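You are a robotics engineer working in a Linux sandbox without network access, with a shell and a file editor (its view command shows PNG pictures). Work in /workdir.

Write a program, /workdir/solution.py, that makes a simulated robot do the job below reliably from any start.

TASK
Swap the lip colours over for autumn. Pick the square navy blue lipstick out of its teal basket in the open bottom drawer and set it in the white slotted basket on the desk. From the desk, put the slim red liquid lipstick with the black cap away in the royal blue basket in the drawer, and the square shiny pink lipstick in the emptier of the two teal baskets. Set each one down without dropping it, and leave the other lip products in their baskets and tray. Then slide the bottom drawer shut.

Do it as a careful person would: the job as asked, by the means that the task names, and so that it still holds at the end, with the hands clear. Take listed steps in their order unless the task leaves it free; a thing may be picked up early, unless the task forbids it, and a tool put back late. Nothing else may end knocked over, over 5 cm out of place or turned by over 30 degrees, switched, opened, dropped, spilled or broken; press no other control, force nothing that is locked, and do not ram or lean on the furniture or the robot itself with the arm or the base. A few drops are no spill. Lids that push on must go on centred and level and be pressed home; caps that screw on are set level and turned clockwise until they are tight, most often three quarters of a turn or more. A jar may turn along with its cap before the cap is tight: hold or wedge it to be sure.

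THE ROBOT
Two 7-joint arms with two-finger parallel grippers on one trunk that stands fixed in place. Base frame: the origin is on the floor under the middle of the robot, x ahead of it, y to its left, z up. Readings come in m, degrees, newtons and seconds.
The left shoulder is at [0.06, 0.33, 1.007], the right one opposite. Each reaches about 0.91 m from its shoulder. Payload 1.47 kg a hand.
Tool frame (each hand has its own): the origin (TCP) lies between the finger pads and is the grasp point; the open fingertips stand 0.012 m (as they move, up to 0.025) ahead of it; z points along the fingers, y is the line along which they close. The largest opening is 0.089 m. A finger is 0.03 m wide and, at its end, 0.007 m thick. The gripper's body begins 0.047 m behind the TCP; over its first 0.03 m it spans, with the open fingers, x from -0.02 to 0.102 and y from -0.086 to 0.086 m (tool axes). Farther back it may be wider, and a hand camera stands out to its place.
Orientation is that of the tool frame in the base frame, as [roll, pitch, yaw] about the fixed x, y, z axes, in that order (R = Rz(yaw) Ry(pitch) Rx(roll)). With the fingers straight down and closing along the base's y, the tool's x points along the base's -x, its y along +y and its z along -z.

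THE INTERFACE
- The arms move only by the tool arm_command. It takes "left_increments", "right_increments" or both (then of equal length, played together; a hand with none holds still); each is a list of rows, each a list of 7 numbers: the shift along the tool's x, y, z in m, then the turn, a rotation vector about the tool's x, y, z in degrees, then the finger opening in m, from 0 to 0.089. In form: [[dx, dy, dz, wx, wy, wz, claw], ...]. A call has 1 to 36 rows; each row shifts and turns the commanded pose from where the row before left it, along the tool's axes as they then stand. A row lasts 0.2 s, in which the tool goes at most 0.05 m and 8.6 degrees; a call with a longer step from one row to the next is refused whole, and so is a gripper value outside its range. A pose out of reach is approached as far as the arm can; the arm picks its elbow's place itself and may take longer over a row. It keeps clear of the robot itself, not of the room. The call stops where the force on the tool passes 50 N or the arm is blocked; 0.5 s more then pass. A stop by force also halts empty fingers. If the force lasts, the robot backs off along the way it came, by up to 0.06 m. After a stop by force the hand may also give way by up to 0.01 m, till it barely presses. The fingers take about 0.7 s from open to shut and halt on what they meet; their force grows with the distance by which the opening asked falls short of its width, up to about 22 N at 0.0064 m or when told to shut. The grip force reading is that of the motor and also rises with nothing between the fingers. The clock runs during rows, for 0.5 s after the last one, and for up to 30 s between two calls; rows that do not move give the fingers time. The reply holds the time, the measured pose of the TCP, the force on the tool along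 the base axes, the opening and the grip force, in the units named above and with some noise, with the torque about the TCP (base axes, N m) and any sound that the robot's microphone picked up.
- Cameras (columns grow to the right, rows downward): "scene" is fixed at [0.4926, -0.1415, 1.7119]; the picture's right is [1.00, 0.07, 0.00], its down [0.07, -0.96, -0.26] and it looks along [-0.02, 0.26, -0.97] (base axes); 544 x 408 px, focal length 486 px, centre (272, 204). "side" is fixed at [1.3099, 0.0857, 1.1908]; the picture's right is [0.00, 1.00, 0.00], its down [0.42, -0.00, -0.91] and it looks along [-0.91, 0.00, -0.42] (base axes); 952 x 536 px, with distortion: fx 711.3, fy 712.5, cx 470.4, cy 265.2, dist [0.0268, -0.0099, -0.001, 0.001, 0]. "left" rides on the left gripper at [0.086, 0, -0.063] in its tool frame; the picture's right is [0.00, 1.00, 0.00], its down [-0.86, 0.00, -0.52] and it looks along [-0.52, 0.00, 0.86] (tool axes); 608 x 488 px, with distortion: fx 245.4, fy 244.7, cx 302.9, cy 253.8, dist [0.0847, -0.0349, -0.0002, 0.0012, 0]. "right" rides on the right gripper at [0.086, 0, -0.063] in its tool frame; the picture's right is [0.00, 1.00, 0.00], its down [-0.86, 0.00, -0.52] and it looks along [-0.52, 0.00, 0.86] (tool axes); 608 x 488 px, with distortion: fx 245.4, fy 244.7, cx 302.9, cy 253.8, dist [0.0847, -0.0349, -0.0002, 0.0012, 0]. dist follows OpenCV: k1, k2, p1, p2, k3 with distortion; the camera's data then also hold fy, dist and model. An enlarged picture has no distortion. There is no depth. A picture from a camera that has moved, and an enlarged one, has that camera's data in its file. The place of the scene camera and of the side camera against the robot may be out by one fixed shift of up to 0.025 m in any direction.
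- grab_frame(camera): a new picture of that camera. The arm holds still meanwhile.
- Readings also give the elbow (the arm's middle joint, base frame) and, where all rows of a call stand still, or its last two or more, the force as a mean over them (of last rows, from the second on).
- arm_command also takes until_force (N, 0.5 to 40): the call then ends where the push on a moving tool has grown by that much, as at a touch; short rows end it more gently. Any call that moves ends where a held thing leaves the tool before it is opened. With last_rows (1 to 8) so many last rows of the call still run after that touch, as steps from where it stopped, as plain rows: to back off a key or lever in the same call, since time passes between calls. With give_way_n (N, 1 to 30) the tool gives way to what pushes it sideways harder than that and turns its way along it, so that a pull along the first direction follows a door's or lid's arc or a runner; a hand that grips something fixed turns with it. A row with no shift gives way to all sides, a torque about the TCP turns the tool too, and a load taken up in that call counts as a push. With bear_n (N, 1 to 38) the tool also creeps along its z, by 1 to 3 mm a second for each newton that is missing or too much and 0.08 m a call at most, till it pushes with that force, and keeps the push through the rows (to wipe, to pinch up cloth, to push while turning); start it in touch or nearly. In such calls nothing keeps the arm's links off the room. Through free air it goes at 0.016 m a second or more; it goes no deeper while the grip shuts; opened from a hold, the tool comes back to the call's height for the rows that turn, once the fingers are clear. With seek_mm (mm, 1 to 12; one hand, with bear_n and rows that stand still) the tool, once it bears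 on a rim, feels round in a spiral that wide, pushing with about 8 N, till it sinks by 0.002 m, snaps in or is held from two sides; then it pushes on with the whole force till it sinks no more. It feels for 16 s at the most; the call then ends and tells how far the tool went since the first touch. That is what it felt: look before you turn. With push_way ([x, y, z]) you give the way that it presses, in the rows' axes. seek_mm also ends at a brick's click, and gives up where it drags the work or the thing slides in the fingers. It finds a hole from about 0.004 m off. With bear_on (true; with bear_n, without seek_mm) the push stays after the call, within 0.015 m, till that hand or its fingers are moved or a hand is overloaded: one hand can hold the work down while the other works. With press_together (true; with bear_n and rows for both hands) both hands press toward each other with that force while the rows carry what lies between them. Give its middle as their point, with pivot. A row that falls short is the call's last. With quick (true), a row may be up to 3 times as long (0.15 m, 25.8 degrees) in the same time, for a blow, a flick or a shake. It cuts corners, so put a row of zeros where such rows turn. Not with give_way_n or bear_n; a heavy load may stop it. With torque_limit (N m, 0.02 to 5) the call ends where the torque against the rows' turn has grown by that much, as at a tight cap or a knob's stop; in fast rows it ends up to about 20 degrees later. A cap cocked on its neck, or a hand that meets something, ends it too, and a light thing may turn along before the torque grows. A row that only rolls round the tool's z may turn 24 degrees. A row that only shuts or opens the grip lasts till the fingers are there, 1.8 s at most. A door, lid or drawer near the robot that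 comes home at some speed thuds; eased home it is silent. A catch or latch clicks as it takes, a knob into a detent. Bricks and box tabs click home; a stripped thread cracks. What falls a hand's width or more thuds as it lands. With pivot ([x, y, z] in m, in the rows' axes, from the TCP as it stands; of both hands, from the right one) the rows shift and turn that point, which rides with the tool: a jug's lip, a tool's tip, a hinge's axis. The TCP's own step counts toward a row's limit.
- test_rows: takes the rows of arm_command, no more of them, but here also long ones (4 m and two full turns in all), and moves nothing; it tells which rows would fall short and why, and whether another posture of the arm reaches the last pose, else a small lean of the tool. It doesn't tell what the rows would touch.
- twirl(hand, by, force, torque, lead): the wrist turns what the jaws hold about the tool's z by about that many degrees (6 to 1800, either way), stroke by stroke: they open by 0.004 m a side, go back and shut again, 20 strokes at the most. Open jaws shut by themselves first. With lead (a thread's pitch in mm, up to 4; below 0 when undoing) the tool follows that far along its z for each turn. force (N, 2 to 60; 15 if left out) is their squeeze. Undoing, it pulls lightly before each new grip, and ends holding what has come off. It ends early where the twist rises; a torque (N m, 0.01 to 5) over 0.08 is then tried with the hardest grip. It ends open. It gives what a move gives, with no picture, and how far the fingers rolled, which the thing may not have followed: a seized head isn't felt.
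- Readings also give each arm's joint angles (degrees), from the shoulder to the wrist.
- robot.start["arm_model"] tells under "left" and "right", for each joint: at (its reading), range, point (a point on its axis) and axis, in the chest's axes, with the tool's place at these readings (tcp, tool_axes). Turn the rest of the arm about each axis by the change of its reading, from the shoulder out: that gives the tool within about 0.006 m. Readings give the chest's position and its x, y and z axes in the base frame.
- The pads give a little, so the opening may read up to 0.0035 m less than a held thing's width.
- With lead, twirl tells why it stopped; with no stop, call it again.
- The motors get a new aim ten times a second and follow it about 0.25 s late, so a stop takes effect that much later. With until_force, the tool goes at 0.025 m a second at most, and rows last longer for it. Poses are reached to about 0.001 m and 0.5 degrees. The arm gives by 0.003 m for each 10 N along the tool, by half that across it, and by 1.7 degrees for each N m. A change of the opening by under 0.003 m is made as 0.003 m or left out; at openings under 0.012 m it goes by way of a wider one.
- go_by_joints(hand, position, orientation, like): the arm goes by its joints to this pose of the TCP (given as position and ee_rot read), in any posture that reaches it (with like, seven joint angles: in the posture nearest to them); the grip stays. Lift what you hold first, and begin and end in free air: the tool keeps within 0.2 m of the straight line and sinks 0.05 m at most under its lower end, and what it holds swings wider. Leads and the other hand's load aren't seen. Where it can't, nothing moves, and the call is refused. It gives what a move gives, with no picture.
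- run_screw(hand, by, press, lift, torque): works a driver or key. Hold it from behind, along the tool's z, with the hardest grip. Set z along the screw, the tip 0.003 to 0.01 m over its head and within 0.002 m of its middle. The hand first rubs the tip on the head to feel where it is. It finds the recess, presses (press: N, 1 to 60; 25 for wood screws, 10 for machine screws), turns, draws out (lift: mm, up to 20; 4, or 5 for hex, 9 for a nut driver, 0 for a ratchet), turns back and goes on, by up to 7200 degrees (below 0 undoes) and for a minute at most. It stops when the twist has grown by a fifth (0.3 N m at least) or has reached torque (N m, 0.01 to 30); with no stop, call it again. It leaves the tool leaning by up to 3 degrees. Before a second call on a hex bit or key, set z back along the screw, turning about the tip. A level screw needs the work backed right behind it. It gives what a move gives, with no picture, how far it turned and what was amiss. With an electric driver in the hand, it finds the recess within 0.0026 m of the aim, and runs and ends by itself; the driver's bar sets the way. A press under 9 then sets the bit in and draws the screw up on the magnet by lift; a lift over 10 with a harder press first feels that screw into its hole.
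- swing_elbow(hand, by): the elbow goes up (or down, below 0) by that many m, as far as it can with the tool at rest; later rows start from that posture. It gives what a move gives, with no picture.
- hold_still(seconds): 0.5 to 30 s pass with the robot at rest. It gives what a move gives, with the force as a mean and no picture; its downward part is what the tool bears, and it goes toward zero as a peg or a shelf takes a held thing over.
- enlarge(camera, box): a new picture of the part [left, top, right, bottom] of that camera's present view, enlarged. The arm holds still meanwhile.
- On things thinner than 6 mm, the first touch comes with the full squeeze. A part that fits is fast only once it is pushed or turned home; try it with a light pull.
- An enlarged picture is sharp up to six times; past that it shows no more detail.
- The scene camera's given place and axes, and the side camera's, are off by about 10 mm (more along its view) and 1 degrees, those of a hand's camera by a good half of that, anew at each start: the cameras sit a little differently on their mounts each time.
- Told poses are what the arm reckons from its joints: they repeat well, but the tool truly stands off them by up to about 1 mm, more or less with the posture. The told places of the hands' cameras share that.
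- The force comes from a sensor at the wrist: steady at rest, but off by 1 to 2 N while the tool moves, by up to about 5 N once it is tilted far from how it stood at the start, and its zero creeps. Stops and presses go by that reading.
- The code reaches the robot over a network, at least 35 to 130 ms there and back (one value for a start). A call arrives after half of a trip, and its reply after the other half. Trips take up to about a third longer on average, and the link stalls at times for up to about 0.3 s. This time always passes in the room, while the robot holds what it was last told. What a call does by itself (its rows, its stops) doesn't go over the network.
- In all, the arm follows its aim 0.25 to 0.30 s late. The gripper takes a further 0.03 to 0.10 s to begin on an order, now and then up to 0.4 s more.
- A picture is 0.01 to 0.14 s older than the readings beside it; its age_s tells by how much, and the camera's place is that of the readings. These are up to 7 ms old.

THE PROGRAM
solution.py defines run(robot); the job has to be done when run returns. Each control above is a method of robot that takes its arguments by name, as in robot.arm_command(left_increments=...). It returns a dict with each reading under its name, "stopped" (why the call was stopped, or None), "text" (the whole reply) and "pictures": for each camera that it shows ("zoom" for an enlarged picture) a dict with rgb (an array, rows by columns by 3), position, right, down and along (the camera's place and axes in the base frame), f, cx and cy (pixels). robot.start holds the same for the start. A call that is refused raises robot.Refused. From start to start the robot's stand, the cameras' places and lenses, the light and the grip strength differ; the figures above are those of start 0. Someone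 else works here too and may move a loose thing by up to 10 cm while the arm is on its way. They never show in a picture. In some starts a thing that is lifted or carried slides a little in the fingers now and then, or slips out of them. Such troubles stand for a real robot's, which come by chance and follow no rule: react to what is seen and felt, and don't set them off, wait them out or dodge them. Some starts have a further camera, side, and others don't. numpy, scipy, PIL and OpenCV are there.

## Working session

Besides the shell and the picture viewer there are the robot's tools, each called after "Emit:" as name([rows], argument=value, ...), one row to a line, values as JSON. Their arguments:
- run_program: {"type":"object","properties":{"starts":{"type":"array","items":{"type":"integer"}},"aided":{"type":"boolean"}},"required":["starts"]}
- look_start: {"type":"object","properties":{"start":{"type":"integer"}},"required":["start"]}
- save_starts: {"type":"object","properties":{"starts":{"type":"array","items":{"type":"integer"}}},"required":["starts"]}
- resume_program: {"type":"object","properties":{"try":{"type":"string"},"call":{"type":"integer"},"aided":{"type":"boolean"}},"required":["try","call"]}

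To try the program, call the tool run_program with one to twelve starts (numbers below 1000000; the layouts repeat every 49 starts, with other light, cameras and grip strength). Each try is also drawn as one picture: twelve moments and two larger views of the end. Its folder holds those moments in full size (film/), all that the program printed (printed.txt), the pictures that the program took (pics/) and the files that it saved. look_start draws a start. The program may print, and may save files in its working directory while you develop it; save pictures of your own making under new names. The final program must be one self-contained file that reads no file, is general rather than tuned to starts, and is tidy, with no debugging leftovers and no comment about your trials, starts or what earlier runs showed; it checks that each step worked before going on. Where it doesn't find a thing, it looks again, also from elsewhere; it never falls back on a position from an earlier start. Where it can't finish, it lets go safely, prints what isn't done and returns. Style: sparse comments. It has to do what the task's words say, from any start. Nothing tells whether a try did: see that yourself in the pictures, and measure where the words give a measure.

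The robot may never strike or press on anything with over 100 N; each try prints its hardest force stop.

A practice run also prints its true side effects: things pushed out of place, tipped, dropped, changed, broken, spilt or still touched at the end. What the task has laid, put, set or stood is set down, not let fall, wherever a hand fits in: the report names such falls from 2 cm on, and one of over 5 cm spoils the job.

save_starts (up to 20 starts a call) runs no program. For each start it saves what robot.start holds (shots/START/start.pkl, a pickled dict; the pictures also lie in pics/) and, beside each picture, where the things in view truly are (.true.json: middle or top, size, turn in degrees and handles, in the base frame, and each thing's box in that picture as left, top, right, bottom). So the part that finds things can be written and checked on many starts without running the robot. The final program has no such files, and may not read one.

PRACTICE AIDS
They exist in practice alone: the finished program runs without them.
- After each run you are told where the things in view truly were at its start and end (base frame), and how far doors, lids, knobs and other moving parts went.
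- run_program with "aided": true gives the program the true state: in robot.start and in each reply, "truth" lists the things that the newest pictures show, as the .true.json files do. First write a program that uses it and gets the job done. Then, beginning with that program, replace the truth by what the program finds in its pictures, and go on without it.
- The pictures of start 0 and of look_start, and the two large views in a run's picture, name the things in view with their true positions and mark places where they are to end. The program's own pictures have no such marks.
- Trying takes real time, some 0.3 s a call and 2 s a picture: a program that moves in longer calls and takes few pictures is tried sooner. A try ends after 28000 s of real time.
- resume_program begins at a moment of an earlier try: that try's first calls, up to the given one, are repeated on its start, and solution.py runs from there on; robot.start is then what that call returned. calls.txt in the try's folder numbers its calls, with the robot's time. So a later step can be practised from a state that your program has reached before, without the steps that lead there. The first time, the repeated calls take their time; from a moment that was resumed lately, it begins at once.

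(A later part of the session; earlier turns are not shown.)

Emit:
run_program(starts=[8,9,10,12,13,14,15,16,17,18], aided=true)

```text
start 8: the program ran to its end; ended at 193 s after 78 calls; force stops 0; side effects: none; picture: runs/009_start8/film.png
truly, at the start (base frame, m): navy-cased mocha lipstick middle [0.509, 0.002, 0.74], turned 163.0 degrees; white basket top [0.72, 0.3, 0.722], turned -90.0 degrees; red liquid lipstick middle [0.51, 0.256, 0.728], turned 180.0 degrees; blue basket top [0.543, -0.147, 0.73], turned 179.0 degrees; pink-cased rose lipstick middle [0.58, 0.26, 0.735], turned 180.0 degrees; nudes basket top [0.532, 0.017, 0.73], turned -179.0 degrees; lip drawer middle [0.6, -0.083, 0.747], slid to 0.32 (shut 0.0, open 0.32); beige concealer middle [0.51, -0.298, 0.928], turned 180.0 degrees; pink-cased rose lipstick cap middle [0.58, 0.26, 0.767], turned 180.0 degrees; bronzer compact lid middle [0.585, -0.28, 0.93], turned to -0.0 degrees (shut 0.0, open 125.0); bronzer compact middle [0.585, -0.28, 0.924], turned 180.0 degrees; red liquid lipstick cap middle [0.51, 0.236, 0.728], turned 180.0 degrees; navy-cased mocha lipstick cap middle [0.499, -0.03, 0.74], turned 163.0 degrees; hand mirror middle [0.6, -0.37, 1.026], turned -172.0 degrees; teal-cased black mascara middle [0.525, -0.301, 0.832], turned 180.0 degrees; copper lip gloss middle [0.518, -0.137, 0.738], turned 177.0 degrees
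truly, at the end (base frame, m): navy-cased mocha lipstick middle [0.72, 0.318, 0.732], turned 180.0 degrees; white basket top [0.72, 0.3, 0.722], turned -90.0 degrees; red liquid lipstick middle [0.52, -0.448, 0.738], turned 93.0 degrees; pink-cased rose lipstick middle [0.524, -0.311, 0.745], turned -179.0 degrees; lip drawer middle [0.6, -0.403, 0.747], slid to -0.0 (shut 0.0, open 0.32); hand mirror middle [0.6, -0.37, 1.026], turned -172.0 degrees; beige concealer middle [0.51, -0.298, 0.928], turned 180.0 degrees; comb middle [0.6, -0.52, 1.022], turned 174.0 degrees; face drawer middle [0.6, -0.403, 0.939], slid to 0.0 (shut 0.0, open 0.32); bronzer compact lid middle [0.585, -0.28, 0.93], turned to -0.0 degrees (shut 0.0, open 125.0); teal-cased black mascara middle [0.525, -0.301, 0.832], turned 180.0 degrees; eye drawer middle [0.6, -0.403, 0.843], slid to 0.0 (shut 0.0, open 0.32); pink-cased rose lipstick cap middle [0.524, -0.311, 0.777], turned -179.0 degrees; copper lip gloss middle [0.502, -0.457, 0.738], turned -1.0 degrees; copper lip gloss cap middle [0.501, -0.478, 0.738], turned -1.0 degrees; blue basket middle [0.543, -0.467, 0.756], turned 179.0 degrees
truly, parts that move: lip drawer slides from 0 (shut) to 320 (open) mm: 320 at the start, -0 to 320 on the way, -0 at the end; bronzer compact lid turns from 0 (shut) to 125 (open) degrees: -0 at the start, -0 to -0 on the way, -0 at the end; face drawer slides from 0 (shut) to 320 (open) mm: 0 at the start, 0 to 0 on the way, 0 at the end; clear-capped taupe lipstick sleeve turns from 0 (shut) to 540 (open) degrees: 0 at the start, 0 to 0 on the way, 0 at the end; green eyeshadow palette lid turns from 0 (shut) to 125 (open) degrees: -0 at the start, -0 to -0 on the way, -0 at the end; eye drawer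 slides from 0 (shut) to 320 (open) mm: 0 at the start, 0 to 0 on the way, 0 at the end

start 9: the program ran to its end; ended at 233 s after 102 calls; force stops 0; side effects: none; picture: runs/009_start9/film.png
truly, at the start (base frame, m): navy-cased mocha lipstick middle [0.459, -0.098, 0.74], turned 163.0 degrees; white basket top [0.67, 0.2, 0.722], turned -90.0 degrees; red liquid lipstick middle [0.46, 0.156, 0.728], turned 180.0 degrees; blue basket top [0.493, -0.247, 0.73], turned 179.0 degrees; pink-cased rose lipstick middle [0.53, 0.16, 0.735], turned 180.0 degrees; nudes basket top [0.482, -0.082, 0.73], turned -179.0 degrees; lip drawer middle [0.55, -0.183, 0.747], slid to 0.32 (shut 0.0, open 0.32); beige concealer middle [0.46, -0.398, 0.928], turned 180.0 degrees; bronzer compact lid middle [0.535, -0.38, 0.93], turned to -0.0 degrees (shut 0.0, open 125.0); pink-cased rose lipstick cap middle [0.53, 0.16, 0.767], turned 180.0 degrees; teal-cased black mascara middle [0.475, -0.401, 0.832], turned 180.0 degrees; blue basket middle [0.493, -0.247, 0.756], turned 179.0 degrees; blush compact lid middle [0.625, -0.38, 0.93], turned to -0.0 degrees (shut 0.0, open 125.0); nude lip liner middle [0.448, -0.415, 0.828], turned 180.0 degrees; copper lip gloss middle [0.468, -0.237, 0.738], turned 177.0 degrees; plum liquid lipstick middle [0.489, -0.237, 0.738], turned 177.0 degrees
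truly, at the end (base frame, m): navy-cased mocha lipstick middle [0.656, 0.199, 0.732], turned -90.0 degrees; white basket top [0.67, 0.2, 0.722], turned -90.0 degrees; red liquid lipstick middle [0.498, -0.552, 0.748], turned 176.0 degrees; pink-cased rose lipstick middle [0.482, -0.411, 0.745], turned -179.0 degrees; lip drawer middle [0.55, -0.503, 0.747], slid to -0.0 (shut 0.0, open 0.32); beige concealer middle [0.46, -0.398, 0.928], turned 180.0 degrees; hand mirror middle [0.55, -0.47, 1.026], turned -172.0 degrees; bronzer compact lid middle [0.535, -0.38, 0.93], turned to -0.0 degrees (shut 0.0, open 125.0); face drawer middle [0.55, -0.503, 0.939], slid to 0.0 (shut 0.0, open 0.32); comb middle [0.55, -0.62, 1.022], turned 174.0 degrees; pink-cased rose lipstick cap middle [0.482, -0.411, 0.777], turned -179.0 degrees; eye drawer middle [0.55, -0.503, 0.843], slid to 0.0 (shut 0.0, open 0.32); blush compact lid middle [0.625, -0.38, 0.93], turned to -0.0 degrees (shut 0.0, open 125.0); green eyeshadow palette lid middle [0.585, -0.38, 0.834], turned to -0.0 degrees (shut 0.0, open 125.0); nudes basket middle [0.481, -0.403, 0.756], turned -179.0 degrees; slim gold-cased sand lipstick cap middle [0.474, -0.361, 0.737], turned 88.0 degrees
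truly, parts that move: lip drawer slides from 0 (shut) to 320 (open) mm: 320 at the start, -0 to 320 on the way, -0 at the end; bronzer compact lid turns from 0 (shut) to 125 (open) degrees: -0 at the start, -0 to -0 on the way, -0 at the end; blush compact lid turns from 0 (shut) to 125 (open) degrees: -0 at the start, -0 to -0 on the way, -0 at the end; pressed foundation compact lid turns from 0 (shut) to 125 (open) degrees: -0 at the start, -0 to -0 on the way, -0 at the end; clear-capped taupe lipstick sleeve turns from 0 (shut) to 540 (open) degrees: 0 at the start, 0 to 0 on the way, 0 at the end; face drawer slides from 0 (shut) to 320 (open) mm: 0 at the start, 0 to 0 on the way, 0 at the end; green eyeshadow palette lid turns from 0 (shut) to 125 (open) degrees: -0 at the start, -0 to -0 on the way, -0 at the end; eye drawer slides from 0 (shut) to 320 (open) mm: 0 at the start, 0 to 0 on the way, 0 at the end

start 10: the program ran to its end; ended at 217 s after 88 calls; force stops 0; side effects: none; picture: runs/009_start10/film.png
truly, at the start (base frame, m): navy-cased mocha lipstick middle [0.609, -0.098, 0.74], turned 163.0 degrees; white basket top [0.82, 0.2, 0.722], turned -90.0 degrees; red liquid lipstick middle [0.61, 0.156, 0.728], turned 180.0 degrees; blue basket top [0.643, -0.247, 0.73], turned 179.0 degrees; pink-cased rose lipstick middle [0.68, 0.16, 0.735], turned 180.0 degrees; nudes basket top [0.632, -0.083, 0.73], turned -179.0 degrees; lip drawer middle [0.7, -0.183, 0.747], slid to 0.32 (shut 0.0, open 0.32); pink-cased rose lipstick cap middle [0.68, 0.16, 0.767], turned 180.0 degrees; red liquid lipstick cap middle [0.61, 0.136, 0.728], turned 180.0 degrees; bronzer compact lid middle [0.685, -0.38, 0.93], turned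 to -0.0 degrees (shut 0.0, open 125.0); navy-cased mocha lipstick cap middle [0.599, -0.13, 0.74], turned 163.0 degrees; hand mirror middle [0.7, -0.47, 1.026], turned -172.0 degrees; copper lip gloss middle [0.618, -0.237, 0.738], turned 177.0 degrees; blue basket middle [0.643, -0.247, 0.756], turned 179.0 degrees; copper lip gloss cap middle [0.617, -0.258, 0.738], turned 177.0 degrees; nudes basket middle [0.632, -0.083, 0.756], turned -179.0 degrees
truly, at the end (base frame, m): navy-cased mocha lipstick middle [0.803, 0.2, 0.732], turned -90.0 degrees; white basket top [0.82, 0.2, 0.722], turned -90.0 degrees; red liquid lipstick middle [0.632, -0.585, 0.754], turned 7.0 degrees; pink-cased rose lipstick middle [0.633, -0.41, 0.745], turned 91.0 degrees; lip drawer middle [0.7, -0.503, 0.747], slid to 0.0 (shut 0.0, open 0.32); hand mirror middle [0.7, -0.47, 1.026], turned -172.0 degrees; nude lip liner cap middle [0.598, -0.464, 0.828], turned 180.0 degrees; bronzer compact lid middle [0.685, -0.38, 0.93], turned to -0.0 degrees (shut 0.0, open 125.0); teal-cased black mascara cap middle [0.625, -0.426, 0.832], turned 180.0 degrees; contour palette middle [0.632, -0.61, 0.924], turned 180.0 degrees; pressed foundation compact lid middle [0.685, -0.475, 0.93], turned to -0.0 degrees (shut 0.0, open 125.0); violet-cased blue mascara middle [0.598, -0.574, 0.833], turned -179.0 degrees
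truly, parts that move: lip drawer slides from 0 (shut) to 320 (open) mm: 320 at the start, -0 to 320 on the way, 0 at the end; bronzer compact lid turns from 0 (shut) to 125 (open) degrees: -0 at the start, -0 to -0 on the way, -0 at the end; clear-capped taupe lipstick sleeve turns from 0 (shut) to 540 (open) degrees: 0 at the start, 0 to 0 on the way, 0 at the end; pressed foundation compact lid turns from 0 (shut) to 125 (open) degrees: -0 at the start, -0 to -0 on the way, -0 at the end; green eyeshadow palette lid turns from 0 (shut) to 125 (open) degrees: -0 at the start, -0 to -0 on the way, -0 at the end

start 12: the program ran to its end; ended at 192 s after 78 calls; force stops 0; side effects: none; picture: runs/009_start12/film.png
truly, at the start (base frame, m): navy-cased mocha lipstick middle [0.509, 0.002, 0.74], turned 163.0 degrees; white basket top [0.72, 0.3, 0.722], turned -90.0 degrees; red liquid lipstick middle [0.51, 0.256, 0.728], turned 180.0 degrees; blue basket top [0.543, -0.147, 0.73], turned 179.0 degrees; pink-cased rose lipstick middle [0.58, 0.26, 0.735], turned 180.0 degrees; nudes basket top [0.532, 0.017, 0.73], turned -179.0 degrees; lip drawer middle [0.6, -0.083, 0.747], slid to 0.32 (shut 0.0, open 0.32); bronzer compact lid middle [0.585, -0.28, 0.93], turned to -0.0 degrees (shut 0.0, open 125.0); hand mirror middle [0.6, -0.37, 1.026], turned -172.0 degrees; teal-cased black mascara middle [0.525, -0.301, 0.832], turned 180.0 degrees; blush compact lid middle [0.675, -0.28, 0.93], turned to -0.0 degrees (shut 0.0, open 125.0); blue basket middle [0.543, -0.147, 0.756], turned 179.0 degrees; pink-cased rose lipstick cap middle [0.58, 0.26, 0.767], turned 180.0 degrees; copper lip gloss middle [0.518, -0.137, 0.738],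 turned 177.0 degrees; copper lip gloss cap middle [0.517, -0.158, 0.738], turned 177.0 degrees; green eyeshadow palette lid middle [0.635, -0.28, 0.834], turned to -0.0 degrees (shut 0.0, open 125.0)
truly, at the end (base frame, m): navy-cased mocha lipstick middle [0.721, 0.318, 0.732], turned -180.0 degrees; white basket top [0.72, 0.3, 0.722], turned -90.0 degrees; red liquid lipstick middle [0.539, -0.448, 0.754], turned 179.0 degrees; pink-cased rose lipstick middle [0.524, -0.302, 0.745], turned -179.0 degrees; nudes basket top [0.532, -0.303, 0.73], turned -179.0 degrees; lip drawer middle [0.6, -0.403, 0.747], slid to -0.0 (shut 0.0, open 0.32); hand mirror middle [0.6, -0.37, 1.026], turned -172.0 degrees; contour palette lid middle [0.532, -0.51, 0.93], turned to -0.0 degrees (shut 0.0, open 125.0); comb middle [0.6, -0.52, 1.022], turned 174.0 degrees; violet-cased blue mascara middle [0.499, -0.474, 0.833], turned -179.0 degrees; face drawer middle [0.6, -0.403, 0.939], slid to 0.0 (shut 0.0, open 0.32); violet-cased blue mascara cap middle [0.499, -0.497, 0.833], turned -179.0 degrees; green liquid eyeshadow middle [0.525, -0.478, 0.832], turned 177.0 degrees; bronzer compact lid middle [0.585, -0.28, 0.93], turned to -0.0 degrees (shut 0.0, open 125.0); gold liquid eyeshadow middle [0.555, -0.457, 0.832], turned -176.0 degrees; copper-cased brown mascara middle [0.58, -0.481, 0.832], turned 178.0 degrees
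truly, parts that move: lip drawer slides from 0 (shut) to 320 (open) mm: 320 at the start, -0 to 320 on the way, -0 at the end; bronzer compact lid turns from 0 (shut) to 125 (open) degrees: -0 at the start, -0 to -0 on the way, -0 at the end; blush compact lid turns from 0 (shut) to 125 (open) degrees: -0 at the start, -0 to -0 on the way, -0 at the end; green eyeshadow palette lid turns from 0 (shut) to 125 (open) degrees: -0 at the start, -0 to -0 on the way, -0 at the end; contour palette lid turns from 0 (shut) to 125 (open) degrees: -0 at the start, -0 to -0 on the way, -0 at the end; face drawer slides from 0 (shut) to 320 (open) mm: 0 at the start, 0 to 0 on the way, 0 at the end; clear-capped taupe lipstick sleeve turns from 0 (shut) to 540 (open) degrees: 0 at the start, 0 to 0 on the way, 0 at the end

start 13: the program ran to its end; ended at 234 s after 100 calls; force stops 0; side effects: none; picture: runs/009_start13/film.png
truly, at the start (base frame, m): navy-cased mocha lipstick middle [0.459, -0.098, 0.74], turned 163.0 degrees; white basket top [0.67, 0.2, 0.722], turned -90.0 degrees; red liquid lipstick middle [0.46, 0.156, 0.728], turned 180.0 degrees; blue basket top [0.493, -0.247, 0.73], turned 179.0 degrees; pink-cased rose lipstick middle [0.53, 0.16, 0.735], turned 180.0 degrees; nudes basket top [0.482, -0.082, 0.73], turned -179.0 degrees; lip drawer middle [0.55, -0.183, 0.747], slid to 0.32 (shut 0.0, open 0.32); beige concealer middle [0.46, -0.398, 0.928], turned 180.0 degrees; bronzer compact lid middle [0.535, -0.38, 0.93], turned to -0.0 degrees (shut 0.0, open 125.0); bronzer compact middle [0.535, -0.38, 0.924], turned 180.0 degrees; teal-cased black mascara middle [0.475, -0.401, 0.832], turned 180.0 degrees; blue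 basket middle [0.493, -0.247, 0.756], turned 179.0 degrees; navy-cased mocha lipstick cap middle [0.449, -0.13, 0.74], turned 163.0 degrees; blush compact lid middle [0.625, -0.38, 0.93], turned to -0.0 degrees (shut 0.0, open 125.0); blush compact middle [0.625, -0.38, 0.924], turned 180.0 degrees; copper lip gloss middle [0.468, -0.237, 0.738], turned 177.0 degrees
truly, at the end (base frame, m): navy-cased mocha lipstick middle [0.669, 0.182, 0.732], turned 0.0 degrees; white basket top [0.67, 0.2, 0.722], turned -90.0 degrees; red liquid lipstick middle [0.498, -0.551, 0.747], turned 177.0 degrees; pink-cased rose lipstick middle [0.475, -0.404, 0.745], turned -179.0 degrees; lip drawer middle [0.55, -0.503, 0.747], slid to 0.0 (shut 0.0, open 0.32); hand mirror middle [0.55, -0.47, 1.026], turned -172.0 degrees; beige concealer middle [0.46, -0.398, 0.928], turned 180.0 degrees; face drawer middle [0.55, -0.503, 0.939], slid to 0.0 (shut 0.0, open 0.32); comb middle [0.55, -0.62, 1.022], turned 174.0 degrees; pink-cased rose lipstick cap middle [0.475, -0.404, 0.777], turned -179.0 degrees; eye drawer middle [0.55, -0.503, 0.843], slid to 0.0 (shut 0.0, open 0.32); nudes basket middle [0.482, -0.403, 0.756], turned -179.0 degrees; bronze-cased brown lipstick cap middle [0.481, -0.343, 0.739], turned 91.0 degrees; slim gold-cased sand lipstick middle [0.503, -0.362, 0.737], turned 88.0 degrees; copper lip gloss middle [0.468, -0.557, 0.738], turned 178.0 degrees; bronze-cased brown lipstick middle [0.511, -0.343, 0.739], turned 91.0 degrees
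truly, parts that move: lip drawer slides from 0 (shut) to 320 (open) mm: 320 at the start, -0 to 320 on the way, 0 at the end; bronzer compact lid turns from 0 (shut) to 125 (open) degrees: -0 at the start, -0 to -0 on the way, -0 at the end; blush compact lid turns from 0 (shut) to 125 (open) degrees: -0 at the start, -0 to -0 on the way, -0 at the end; face drawer slides from 0 (shut) to 320 (open) mm: 0 at the start, 0 to 0 on the way, 0 at the end; clear-capped taupe lipstick sleeve turns from 0 (shut) to 540 (open) degrees: 0 at the start, 0 to 0 on the way, 0 at the end; eye drawer slides from 0 (shut) to 320 (open) mm: 0 at the start, 0 to 0 on the way, 0 at the end

start 14: the program ran to its end; ended at 207 s after 83 calls; force stops 0; side effects: none; picture: runs/009_start14/film.png
truly, at the start (base frame, m): navy-cased mocha lipstick middle [0.609, -0.098, 0.74], turned 163.0 degrees; white basket top [0.82, 0.2, 0.722], turned -90.0 degrees; red liquid lipstick middle [0.61, 0.156, 0.728], turned 180.0 degrees; blue basket top [0.643, -0.247, 0.73], turned 179.0 degrees; pink-cased rose lipstick middle [0.68, 0.16, 0.735], turned 180.0 degrees; nudes basket top [0.632, -0.083, 0.73], turned -179.0 degrees; lip drawer middle [0.7, -0.183, 0.747], slid to 0.32 (shut 0.0, open 0.32); bronzer compact lid middle [0.685, -0.38, 0.93], turned to -0.0 degrees (shut 0.0, open 125.0); navy-cased mocha lipstick cap middle [0.599, -0.13, 0.74], turned 163.0 degrees; copper lip gloss middle [0.618, -0.237, 0.738], turned 177.0 degrees; blue basket middle [0.643, -0.247, 0.756], turned 179.0 degrees; copper lip gloss cap middle [0.617, -0.258, 0.738], turned 177.0 degrees; hand mirror middle [0.7, -0.47, 1.026], turned -172.0 degrees; plum liquid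 lipstick middle [0.639, -0.237, 0.738], turned 177.0 degrees; nudes basket middle [0.632, -0.083, 0.756], turned -179.0 degrees; red liquid lipstick cap middle [0.61, 0.136, 0.728], turned 180.0 degrees
truly, at the end (base frame, m): navy-cased mocha lipstick middle [0.805, 0.199, 0.732], turned -90.0 degrees; white basket top [0.82, 0.2, 0.722], turned -90.0 degrees; red liquid lipstick middle [0.648, -0.551, 0.747], turned 176.0 degrees; pink-cased rose lipstick middle [0.632, -0.411, 0.745], turned -179.0 degrees; lip drawer middle [0.7, -0.503, 0.747], slid to 0.0 (shut 0.0, open 0.32); hand mirror middle [0.7, -0.47, 1.026], turned -172.0 degrees; bronzer compact lid middle [0.685, -0.38, 0.93], turned to -0.0 degrees (shut 0.0, open 125.0)
truly, parts that move: lip drawer slides from 0 (shut) to 320 (open) mm: 320 at the start, -0 to 320 on the way, 0 at the end; bronzer compact lid turns from 0 (shut) to 125 (open) degrees: -0 at the start, -0 to -0 on the way, -0 at the end; clear-capped taupe lipstick sleeve turns from 0 (shut) to 540 (open) degrees: 0 at the start, 0 to 0 on the way, 0 at the end; green eyeshadow palette lid turns from 0 (shut) to 125 (open) degrees: -0 at the start, -0 to -0 on the way, -0 at the end

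start 15: the program ran to its end; ended at 187 s after 78 calls; force stops 0; side effects: none; picture: runs/009_start15/film.png
truly, at the start (base frame, m): navy-cased mocha lipstick middle [0.509, -0.098, 0.74], turned 163.0 degrees; white basket top [0.72, 0.2, 0.722], turned -90.0 degrees; red liquid lipstick middle [0.51, 0.156, 0.728], turned 180.0 degrees; blue basket top [0.543, -0.247, 0.73], turned 179.0 degrees; pink-cased rose lipstick middle [0.58, 0.16, 0.735], turned 180.0 degrees; nudes basket top [0.532, -0.083, 0.73], turned -179.0 degrees; lip drawer middle [0.6, -0.183, 0.747], slid to 0.32 (shut 0.0, open 0.32); bronzer compact lid middle [0.585, -0.38, 0.93], turned to -0.0 degrees (shut 0.0, open 125.0); teal-cased black mascara middle [0.525, -0.401, 0.832], turned 180.0 degrees; hand mirror middle [0.6, -0.47, 1.026], turned -172.0 degrees; pink-cased rose lipstick cap middle [0.58, 0.16, 0.767], turned 180.0 degrees; blue basket middle [0.543, -0.247, 0.756], turned 179.0 degrees; copper lip gloss middle [0.518, -0.237, 0.738], turned 177.0 degrees; red liquid lipstick cap middle [0.51, 0.136, 0.728], turned 180.0 degrees; navy-cased mocha lipstick cap middle [0.499, -0.13, 0.74], turned 163.0 degrees; copper lip gloss cap middle [0.517, -0.258, 0.738], turned 177.0 degrees
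truly, at the end (base frame, m): navy-cased mocha lipstick middle [0.718, 0.218, 0.732], turned -179.0 degrees; white basket top [0.72, 0.2, 0.722], turned -90.0 degrees; red liquid lipstick middle [0.543, -0.551, 0.738], turned 175.0 degrees; blue basket top [0.543, -0.567, 0.73], turned 179.0 degrees; pink-cased rose lipstick middle [0.524, -0.412, 0.745], turned -179.0 degrees; lip drawer middle [0.6, -0.503, 0.747], slid to -0.0 (shut 0.0, open 0.32); hand mirror middle [0.6, -0.47, 1.026], turned -172.0 degrees; bronzer compact lid middle [0.585, -0.38, 0.93], turned to -0.0 degrees (shut 0.0, open 125.0); contour palette lid middle [0.532, -0.61, 0.93], turned to -0.0 degrees (shut 0.0, open 125.0); face drawer middle [0.6, -0.503, 0.939], slid to 0.0 (shut 0.0, open 0.32); violet-cased blue mascara middle [0.498, -0.574, 0.833], turned -179.0 degrees; comb middle [0.6, -0.62, 1.022], turned 174.0 degrees; green liquid eyeshadow middle [0.525, -0.578, 0.832], turned 177.0 degrees; pink-cased rose lipstick cap middle [0.524, -0.412, 0.777], turned -179.0 degrees; gold liquid eyeshadow middle [0.555, -0.557, 0.832], turned -176.0 degrees; pearl liquid highlighter middle [0.626, -0.586, 0.931], turned 179.0 degrees
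truly, parts that move: lip drawer slides from 0 (shut) to 320 (open) mm: 320 at the start, -0 to 320 on the way, -0 at the end; bronzer compact lid turns from 0 (shut) to 125 (open) degrees: -0 at the start, -0 to -0 on the way, -0 at the end; contour palette lid turns from 0 (shut) to 125 (open) degrees: -0 at the start, -0 to -0 on the way, -0 at the end; clear-capped taupe lipstick sleeve turns from 0 (shut) to 540 (open) degrees: 0 at the start, 0 to 0 on the way, 0 at the end; face drawer slides from 0 (shut) to 320 (open) mm: 0 at the start, 0 to 0 on the way, 0 at the end; green eyeshadow palette lid turns from 0 (shut) to 125 (open) degrees: -0 at the start, -0 to -0 on the way, -0 at the end

start 16: the program ran to its end; ended at 200 s after 83 calls; force stops 0; side effects: none; picture: runs/009_start16/film.png
truly, at the start (base frame, m): navy-cased mocha lipstick middle [0.509, 0.002, 0.74], turned 163.0 degrees; white basket top [0.72, 0.3, 0.722], turned -90.0 degrees; red liquid lipstick middle [0.51, 0.256, 0.728], turned 180.0 degrees; blue basket top [0.543, -0.146, 0.73], turned 179.0 degrees; pink-cased rose lipstick middle [0.58, 0.26, 0.735], turned 180.0 degrees; nudes basket top [0.532, 0.018, 0.73], turned -179.0 degrees; lip drawer middle [0.6, -0.083, 0.747], slid to 0.32 (shut 0.0, open 0.32); bronzer compact lid middle [0.585, -0.28, 0.93], turned to -0.0 degrees (shut 0.0, open 125.0); bronzer compact middle [0.585, -0.28, 0.924], turned -180.0 degrees; beige concealer cap middle [0.51, -0.318, 0.928], turned -180.0 degrees; teal-cased black mascara middle [0.525, -0.301, 0.832], turned -180.0 degrees; blue basket middle [0.543, -0.146, 0.756], turned 179.0 degrees; copper lip gloss middle [0.518, -0.137, 0.738], turned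 177.0 degrees; copper lip gloss cap middle [0.517, -0.158, 0.738], turned 177.0 degrees; plum liquid lipstick middle [0.539, -0.137, 0.738], turned 177.0 degrees; hand mirror middle [0.6, -0.37, 1.026], turned -172.0 degrees
truly, at the end (base frame, m): navy-cased mocha lipstick middle [0.705, 0.3, 0.732], turned -90.0 degrees; white basket top [0.72, 0.3, 0.722], turned -90.0 degrees; red liquid lipstick middle [0.551, -0.45, 0.748], turned 174.0 degrees; pink-cased rose lipstick middle [0.532, -0.302, 0.745], turned -179.0 degrees; lip drawer middle [0.6, -0.403, 0.747], slid to -0.0 (shut 0.0, open 0.32); hand mirror middle [0.6, -0.37, 1.026], turned -172.0 degrees; beige concealer cap middle [0.51, -0.318, 0.928], turned -180.0 degrees; comb middle [0.6, -0.52, 1.022], turned 174.0 degrees; face drawer middle [0.6, -0.403, 0.939], slid to 0.0 (shut 0.0, open 0.32); bronzer compact lid middle [0.585, -0.28, 0.93], turned to -0.0 degrees (shut 0.0, open 125.0); eye drawer middle [0.6, -0.403, 0.843], slid to 0.0 (shut 0.0, open 0.32); pink-cased rose lipstick cap middle [0.532, -0.302, 0.777], turned -179.0 degrees; copper lip gloss middle [0.518, -0.457, 0.738], turned 177.0 degrees; blue basket middle [0.544, -0.467, 0.756], turned 179.0 degrees; copper lip gloss cap middle [0.517, -0.478, 0.738], turned 177.0 degrees
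truly, parts that move: lip drawer slides from 0 (shut) to 320 (open) mm: 320 at the start, -0 to 320 on the way, -0 at the end; bronzer compact lid turns from 0 (shut) to 125 (open) degrees: -0 at the start, -0 to -0 on the way, -0 at the end; face drawer slides from 0 (shut) to 320 (open) mm: 0 at the start, 0 to 0 on the way, 0 at the end; clear-capped taupe lipstick sleeve turns from 0 (shut) to 540 (open) degrees: 0 at the start, 0 to 0 on the way, 0 at the end; green eyeshadow palette lid turns from 0 (shut) to 125 (open) degrees: -0 at the start, -0 to -0 on the way, -0 at the end; eye drawer slides from 0 (shut) to 320 (open) mm: 0 at the start, 0 to 0 on the way, 0 at the end

start 17: the program ran to its end; ended at 274 s after 121 calls; force stops 0; side effects: none; picture: runs/009_start17/film.png
truly, at the start (base frame, m): navy-cased mocha lipstick middle [0.459, -0.098, 0.74], turned 163.0 degrees; white basket top [0.67, 0.2, 0.722], turned -90.0 degrees; red liquid lipstick middle [0.46, 0.156, 0.728], turned 180.0 degrees; blue basket top [0.493, -0.247, 0.73], turned 179.0 degrees; pink-cased rose lipstick middle [0.53, 0.16, 0.735], turned 180.0 degrees; nudes basket top [0.482, -0.082, 0.73], turned -179.0 degrees; lip drawer middle [0.55, -0.183, 0.747], slid to 0.32 (shut 0.0, open 0.32); pink-cased rose lipstick cap middle [0.53, 0.16, 0.767], turned 180.0 degrees; bronzer compact lid middle [0.535, -0.38, 0.93], turned to -0.0 degrees (shut 0.0, open 125.0); beige concealer middle [0.46, -0.398, 0.928], turned 180.0 degrees; bronzer compact middle [0.535, -0.38, 0.924], turned 180.0 degrees; red liquid lipstick cap middle [0.46, 0.136, 0.728], turned 180.0 degrees; blush compact lid middle [0.625, -0.38, 0.93], turned to -0.0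 degrees (shut 0.0, open 125.0); blush compact middle [0.625, -0.38, 0.924], turned 180.0 degrees; hand mirror middle [0.55, -0.47, 1.026], turned -172.0 degrees; teal-cased black mascara middle [0.475, -0.401, 0.832], turned 180.0 degrees
truly, at the end (base frame, m): navy-cased mocha lipstick middle [0.671, 0.184, 0.732], turned 0.0 degrees; white basket top [0.67, 0.2, 0.722], turned -90.0 degrees; red liquid lipstick middle [0.5, -0.23, 0.749], turned 176.0 degrees; blue basket top [0.493, -0.247, 0.73], turned 179.0 degrees; pink-cased rose lipstick middle [0.53, 0.16, 0.735], turned 180.0 degrees; nudes basket top [0.481, -0.083, 0.73], turned -179.0 degrees; lip drawer middle [0.55, -0.183, 0.747], slid to 0.32 (shut 0.0, open 0.32); hand mirror middle [0.55, -0.47, 1.026], turned -172.0 degrees; beige concealer middle [0.46, -0.398, 0.928], turned 180.0 degrees; bronzer compact lid middle [0.535, -0.38, 0.93], turned to -0.0 degrees (shut 0.0, open 125.0); nude lip liner middle [0.448, -0.415, 0.828], turned 180.0 degrees; face drawer middle [0.55, -0.503, 0.939], slid to 0.0 (shut 0.0, open 0.32); teal-cased black mascara middle [0.475, -0.401, 0.832], turned 180.0 degrees; comb middle [0.55, -0.62, 1.022], turned 174.0 degrees; eye drawer middle [0.55, -0.503, 0.843], slid to 0.0 (shut 0.0, open 0.32); copper lip gloss cap middle [0.467, -0.258, 0.738], turned 177.0 degrees
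truly, parts that move: lip drawer slides from 0 (shut) to 320 (open) mm: 320 at the start, 320 to 320 on the way, 320 at the end; bronzer compact lid turns from 0 (shut) to 125 (open) degrees: -0 at the start, -0 to -0 on the way, -0 at the end; blush compact lid turns from 0 (shut) to 125 (open) degrees: -0 at the start, -0 to -0 on the way, -0 at the end; face drawer slides from 0 (shut) to 320 (open) mm: 0 at the start, 0 to 0 on the way, 0 at the end; clear-capped taupe lipstick sleeve turns from 0 (shut) to 540 (open) degrees: 0 at the start, 0 to 0 on the way, 0 at the end; eye drawer slides from 0 (shut) to 320 (open) mm: 0 at the start, 0 to 0 on the way, 0 at the end
Not done: putting the red liquid lipstick in the blue basket, putting the pink lipstick in the emptier teal basket, shutting the drawer; the red liquid lipstick could not be put in its place.

start 18: the program ran to its end; ended at 205 s after 83 calls; force stops 0; side effects: none; picture: runs/009_start18/film.png
truly, at the start (base frame, m): navy-cased mocha lipstick middle [0.609, -0.098, 0.74], turned 163.0 degrees; white basket top [0.82, 0.2, 0.722], turned -90.0 degrees; red liquid lipstick middle [0.61, 0.156, 0.728], turned 180.0 degrees; blue basket top [0.643, -0.247, 0.73], turned 179.0 degrees; pink-cased rose lipstick middle [0.68, 0.16, 0.735], turned 180.0 degrees; nudes basket top [0.632, -0.083, 0.73], turned -179.0 degrees; lip drawer middle [0.7, -0.183, 0.747], slid to 0.32 (shut 0.0, open 0.32); red liquid lipstick cap middle [0.61, 0.136, 0.728], turned 180.0 degrees; pink-cased rose lipstick cap middle [0.68, 0.16, 0.767], turned 180.0 degrees; bronzer compact lid middle [0.685, -0.38, 0.93], turned to -0.0 degrees (shut 0.0, open 125.0); bronzer compact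 middle [0.685, -0.38, 0.924], turned 180.0 degrees; bronze-cased brown lipstick cap middle [0.631, -0.023, 0.739], turned 91.0 degrees; hand mirror middle [0.7, -0.47, 1.026], turned -172.0 degrees; slim gold-cased sand lipstick cap middle [0.624, -0.041, 0.737], turned 88.0 degrees; navy-cased mocha lipstick cap middle [0.599, -0.13, 0.74], turned 163.0 degrees; copper lip gloss middle [0.618, -0.237, 0.738], turned 177.0 degrees
truly, at the end (base frame, m): navy-cased mocha lipstick middle [0.804, 0.198, 0.732], turned -90.0 degrees; white basket top [0.82, 0.2, 0.722], turned -90.0 degrees; red liquid lipstick middle [0.648, -0.553, 0.748], turned 177.0 degrees; pink-cased rose lipstick middle [0.632, -0.403, 0.745], turned -179.0 degrees; lip drawer middle [0.7, -0.503, 0.747], slid to 0.0 (shut 0.0, open 0.32); hand mirror middle [0.7, -0.47, 1.026], turned -172.0 degrees; contour palette lid middle [0.632, -0.61, 0.93], turned to -0.0 degrees (shut 0.0, open 125.0); bronzer compact middle [0.685, -0.38, 0.924], turned 180.0 degrees; violet-cased blue mascara middle [0.598, -0.574, 0.833], turned -179.0 degrees
truly, parts that move: lip drawer slides from 0 (shut) to 320 (open) mm: 320 at the start, -0 to 320 on the way, 0 at the end; bronzer compact lid turns from 0 (shut) to 125 (open) degrees: -0 at the start, -0 to -0 on the way, -0 at the end; clear-capped taupe lipstick sleeve turns from 0 (shut) to 540 (open) degrees: 0 at the start, 0 to 0 on the way, 0 at the end; green eyeshadow palette lid turns from 0 (shut) to 125 (open) degrees: -0 at the start, -0 to -0 on the way, -0 at the end; contour palette lid turns from 0 (shut) to 125 (open) degrees: -0 at the start, -0 to -0 on the way, -0 at the end
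```

```bash
cd /workdir && for s in 8 17; do echo == $s; cut -c1-200 runs/009_start$s/notes.txt | grep -v "FELT" | tail -n +20; done; grep -c thud runs/009*/notes.txt; grep -E "slipped|trouble" runs/009*/notes.txt
```

```text
== 8
[24 p10 t50] basket white 0.94 (0.3 0 0)
[25 p10 t55]    TRUE navy-cased mocha lipstick (720 327 751) 179.0 89 
[27 p11 t59]    TRUE navy-cased mocha lipstick (720 317 732) 179.0 89 
[27 p11 t59] touched (-0 0.2 1.3) [-0.5 -0.1  0.4]
[31 p12 t64] confirm L(719.1 299.7 731.6) h90 q0.72 -> L(719.3 301.6 731.6) h89 q0.71
[31 p12 t64] grip left cost 5.1 p (507 261 748) lean [ 7. -0.] yaw 90 ext 0.348 open 0.039 hold (-22 -0 21)
[33 p13 t76] confirm L(509.5 239.4 727.2) h90 q0.69 -> L(509.5 238.7 727.2) h90 q0.86
[36 p14 t85] touched (0.6 0.6 1.1) [-0.5  0.1  0. ]
[37 p14 t86] at grip (0.4 0.6 0.3) [-0.3 -0.1 -0.1]
[38 p14 t88]    TRUE red liquid lipstick (511 256 729) -180.0 90 
[38 p14 t88] gripped 0.0152 28.3 [-0.6  0.3  0.4]
[39 p14 t91]    TRUE red liquid lipstick (507 256 841) -180.0 90 
[40 p15 t91] set down left cost 2.3 p (524 -123 775) lean [ 8. -0.] yaw 89 ext 0.548 open 0.025 hold (-22 -0 20)
[41 p15 t96]    TRUE red liquid lipstick (525 -128 840) 179.0 89 
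[41 p15 t96]    TRUE blue basket (543 -147 756) 179.0 0 
[42 p16 t96] basket blue 0.95 (0.2 1.4 0)
[43 p16 t100]    TRUE red liquid lipstick (524 -128 777) 179.0 89 
[45 p17 t105]    TRUE red liquid lipstick (528 -128 755) 179.0 90 
[45 p17 t105] touched (0 0.3 1.9) [-0.5 -0.1  0.7]
[47 p17 t107]    TRUE red liquid lipstick (520 -128 738) 94.0 90 
[49 p18 t110] confirm L(527.5 -145.2 753.3) h89 q0.69 -> L(518.3 -140.8 738.2) h84 q0.62
[49 p18 t110] grip left cost 0.2 p (580 261 765) lean [0. 0.] yaw -6 ext 0.449 open 0.044 hold (0 0 12)
[51 p19 t115] confirm U(579.9 260.5 752.2) h-6 q0.70 -> U(579.7 259.5 752.2) h-1 q0.88
[54 p20 t123] at grip (-0.1 0.1 -0.2) [-0.1  0.1  0. ]
[55 p20 t124] gripped 0.0201 28.2 [-0.3  0.2 -0.1]
[56 p20 t127]    TRUE pink-cased rose lipstick (580 259 829) 179.0 0 
[57 p21 t127] set down left cost 0.5 p (524 9 775) lean [0. 0.] yaw 1 ext 0.488 open 0.030 hold (0 0 13)
[58 p21 t132]    TRUE pink-cased rose lipstick (524 9 830) -179.0 1 
[59 p22 t132] basket teal 0.86 (-0.1 -0.2 0)
[60 p22 t135]    TRUE pink-cased rose lipstick (524 9 764) -179.0 0 
[62 p23 t139]    TRUE pink-cased rose lipstick (525 9 744) -179.0 0 
[62 p23 t139] touched (0.4 -0.5 0.4) [-0.2  0.2  0.2]
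[66 p24 t144] confirm U(524.3 9.6 761.8) h1 q0.70 -> U(525.1 9.7 761.8) h1 q0.94
[66 p24 t144] push left cost 14.0 p (489 129 774) lean [-12. -50.] yaw -0 ext 0.405 open 0.000
[70 p25 t156]    TRUE red liquid lipstick (520 -136 738) 95.0 90 
[70 p25 t156]    TRUE pink-cased rose lipstick (525 1 745) -179.0 0 
[70 p25 t156]    TRUE lip drawer (600 -91 747) None None 0.3114
[70 p25 t156]    TRUE nudes basket (532 9 756) -179.0 0 
[70 p25 t156] drawer (0.5 -16.2 -0) [-3.6  7.4  0. ]
[71 p25 t168]    TRUE red liquid lipstick (520 -413 738) 95.0 90 
[71 p25 t168]    TRUE pink-cased rose lipstick (524 -276 745) -179.0 0 
[71 p25 t168]    TRUE lip drawer (600 -368 747) None None 0.0346
[71 p25 t168]    TRUE nudes basket (532 -268 756) -179.0 0 
[72 p25 t170]    TRUE red liquid lipstick (520 -429 738) 95.0 90 
[72 p25 t170]    TRUE pink-cased rose lipstick (524 -292 745) -179.0 0 
[72 p25 t170]    TRUE lip drawer (600 -385 747) None None 0.0182
[72 p25 t170]    TRUE nudes basket (532 -285 756) -179.0 0 
[72 p25 t170] drawer (0.5 -309.5 -0.3) [ 0.1  7.2 -1.4]
[73 p25 t178]    TRUE red liquid lipstick (520 -447 738) 95.0 90 
[73 p25 t178]    TRUE pink-cased rose lipstick (524 -310 745) -179.0 0 
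[73 p25 t178]    TRUE lip drawer (600 -402 747) None None 0.001
[73 p25 t178]    TRUE nudes basket (532 -302 756) -179.0 0 
[74 p25 t180] drawer (0.3 -326.9 0.1) [-0.9  2.7  0.2] 0.3185000000000001
[78 p26 t193]    TRUE blue basket (543 -467 756) 179.0 0 
[78 p26 t193] end; cpu 17
== 17
[24 p9 t56]    TRUE navy-cased mocha lipstick (669 174 841) 0.0 90 
[25 p10 t56] basket white 0.94 (-0.1 -0.9 0)
[26 p10 t61]    TRUE navy-cased mocha lipstick (670 174 750) 0.0 90 
[28 p11 t65]    TRUE navy-cased mocha lipstick (671 184 732) 0.0 90 
[28 p11 t65] touched (-0.2 0.8 1.6) [ 0.2  0.1 -0.3]
[32 p12 t70] confirm L(671 200.5 730.7) h-90 q0.74 -> L(671 200.9 730.7) h-89 q0.79
[32 p12 t70] grip right cost 6.0 p (457 164 751) lean [  7. -10.] yaw 89 ext 0.575 open 0.039 hold (-22 0 27)
[42 p16 t98] calibrated right desk 0.72 drawer (552 12 792) -0.1 travel 0.3178 ['(613 -87 784)', '(482 -84 784)', '(493 -247 784)'] cast [ 0.01 -0.03]
[44 p17 t102] confirm L(460 138.2 727.8) h90 q0.70 -> L(460.2 138.9 727.8) h90 q0.85
[47 p18 t111] touched (0.5 -0.2 1) [ 0.1 -0.3  0.1]
[48 p18 t112] at grip (0.4 -0.1 0.2) [ 0.1  0.  -0.2]
[49 p18 t114]    TRUE red liquid lipstick (460 156 728) -180.0 90 
[49 p18 t114] gripped 0.0151 25.1 [0.1 0.  0.1]
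[50 p18 t116]    TRUE red liquid lipstick (458 160 838) -180.0 90 
[51 p19 t116] set down right cost 0.5 p (494 -220 778) lean [ -0. -10.] yaw 89 ext 0.385 open 0.025 hold (-22 0 27)
[52 p19 t122]    TRUE red liquid lipstick (493 -225 840) 179.0 90 
[52 p19 t122]    TRUE blue basket (493 -247 756) 179.0 0 
[53 p20 t122] basket blue 0.87 (0.3 0.2 0)
[54 p20 t125]    TRUE red liquid lipstick (494 -226 775) 179.0 90 
[56 p21 t129]    TRUE red liquid lipstick (494 -229 754) 179.0 90 
[56 p21 t129] touched (0.3 0.2 2.4) [ 0.  -0.3  0.1]
[59 p21 t134]    TRUE red liquid lipstick (500 -230 749) 176.0 89 
[60 p22 t134] confirm L(493.7 -246.5 753.4) h89 q0.70 -> L(499.2 -240.8 753.4) h88 q0.38
[64 p24 t141] recognise red liquid lipstick 34 ['L(501.6 -206.6 755.8) h-95 q0.37', 'L(501.5 -206.5 755.8) h-94 q0.37', 'L(495.9 -241.1 755.8) h80 q0.35', 'L(495.9 -241.1 755.8) h80 q0.35']
[68 p26 t150] recognise red liquid lipstick 46 ['L(500.6 -204.4 755.8) h-93 q0.35', 'L(500.6 -204.4 755.8) h-93 q0.35', 'L(498 -240.5 755.8) h84 q0.29', 'L(498 -240.6 755.8) h84 q0.29']
[72 p28 t158] recognise red liquid lipstick 10 ['L(588.6 -307.1 737.8) h94 q-0.12', 'L(640 -126.8 737.8) h-102 q0.48', 'L(591.2 -265.5 737.8) h-101 q-0.01', 'L(907.7 278.5 727.8) h-153 q0.00']
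[72 p28 t158] trouble there is no room to grip the red liquid lipstick
[76 p30 t168] recognise red liquid lipstick 54 ['L(504.1 -203.4 755.8) h-96 q0.38', 'L(497.9 -248.1 737.8) h89 q0.35', 'L(498.7 -212.8 737.8) h-94 q0.35', 'L(502.6 -239.2 755.8) h90 q0.36']
[80 p32 t177] recognise red liquid lipstick 46 ['L(500.8 -204.2 755.8) h-94 q0.35', 'L(500.6 -204.3 755.8) h-93 q0.35', 'L(497.8 -240.1 755.8) h84 q0.30', 'L(497.8 -240.1 755.8) h84 q0.30']
[84 p34 t185] recognise red liquid lipstick 17 ['L(590.8 -309.9 737.8) h120 q-0.06', 'L(640 -126.5 737.8) h-102 q0.50', 'L(614.6 -268.5 737.8) h-124 q-0.08', 'L(587.6 -309.9 737.8) h94 q-0.15']
[84 p34 t185] trouble there is no room to grip the red liquid lipstick
[88 p36 t195] recognise red liquid lipstick 62 ['L(504.3 -202.5 755.8) h-96 q0.38', 'L(498.7 -212.6 737.8) h-94 q0.35', 'L(498.1 -247.7 737.8) h89 q0.33', 'L(502.8 -239 755.8) h90 q0.35']
[92 p38 t204] recognise red liquid lipstick 42 ['L(501 -204.3 755.8) h-94 q0.34', 'L(501.5 -204.1 755.8) h-94 q0.34', 'L(497.7 -240.1 755.8) h83 q0.29', 'L(497.7 -240.5 755.8) h83 q0.29']
[96 p40 t212] recognise red liquid lipstick 14 ['L(624 -294.5 737.8) h151 q0.15', 'L(639.4 -126.7 737.8) h-101 q0.50', 'L(587.7 -297.2 737.8) h94 q0.26', 'L(592.1 -265.1 737.8) h-105 q0.06']
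[96 p40 t212] trouble there is no room to grip the red liquid lipstick
[100 p42 t222] recognise red liquid lipstick 50 ['L(504.1 -203.1 755.8) h-96 q0.38', 'L(502.5 -239.1 755.8) h90 q0.37', 'L(498.6 -214 737.8) h-94 q0.35', 'L(497.9 -248.1 737.8) h89 q0.33']
[104 p44 t231] recognise red liquid lipstick 46 ['L(500.4 -204.3 755.8) h-93 q0.36', 'L(500.4 -204.5 755.8) h-93 q0.36', 'L(498.5 -240.8 755.8) h87 q0.30', 'L(498.5 -241 755.8) h87 q0.30']
[108 p46 t238] recognise red liquid lipstick 17 ['L(586.2 -297.8 737.8) h89 q0.74', 'L(650.9 -121.5 737.8) h-98 q-0.16', 'L(601.9 -311.5 737.8) h118 q0.70', 'L(596.6 -289 737.8) h-178 q0.15']
[108 p46 t238] trouble there is no room to grip the red liquid lipstick
[112 p48 t250] recognise red liquid lipstick 46 ['L(500.8 -204.2 755.8) h-90 q0.33', 'L(501.3 -241.3 755.8) h90 q0.30', 'L(510.5 -199.5 755.8) h-106 q0.22', 'L(497.1 -253.5 737.8) h86 q0.23']
[116 p50 t260] recognise red liquid lipstick 46 ['L(500.6 -204.4 755.8) h-93 q0.35', 'L(500.6 -204.4 755.8) h-94 q0.35', 'L(498 -240.5 755.8) h85 q0.30', 'L(497.9 -240.5 755.8) h85 q0.30']
[120 p52 t268] recognise red liquid lipstick 14 ['L(587 -297.7 737.8) h94 q0.66', 'L(640.3 -127.2 737.8) h-102 q0.49', 'L(622.2 -297.8 737.8) h149 q0.13', 'L(625.8 -307.2 737.8) h-155 q0.27']
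[120 p52 t268] trouble there is no room to grip the red liquid lipstick
[121 p52 t274] end; cpu 45
runs/009_start10/notes.txt:0
runs/009_start12/notes.txt:1
runs/009_start13/notes.txt:0
runs/009_start14/notes.txt:0
runs/009_start15/notes.txt:1
runs/009_start16/notes.txt:0
runs/009_start17/notes.txt:0
runs/009_start18/notes.txt:0
runs/009_start8/notes.txt:0
runs/009_start9/notes.txt:1
runs/009_start17/notes.txt:[72 p28 t158] trouble there is no room to grip the red liquid lipstick
runs/009_start17/notes.txt:[84 p34 t185] trouble there is no room to grip the red liquid lipstick
runs/009_start17/notes.txt:[96 p40 t212] trouble there is no room to grip the red liquid lipstick
runs/009_start17/notes.txt:[108 p46 t238] trouble there is no room to grip the red liquid lipstick
runs/009_start17/notes.txt:[120 p52 t268] trouble there is no room to grip the red liquid lipstick
```

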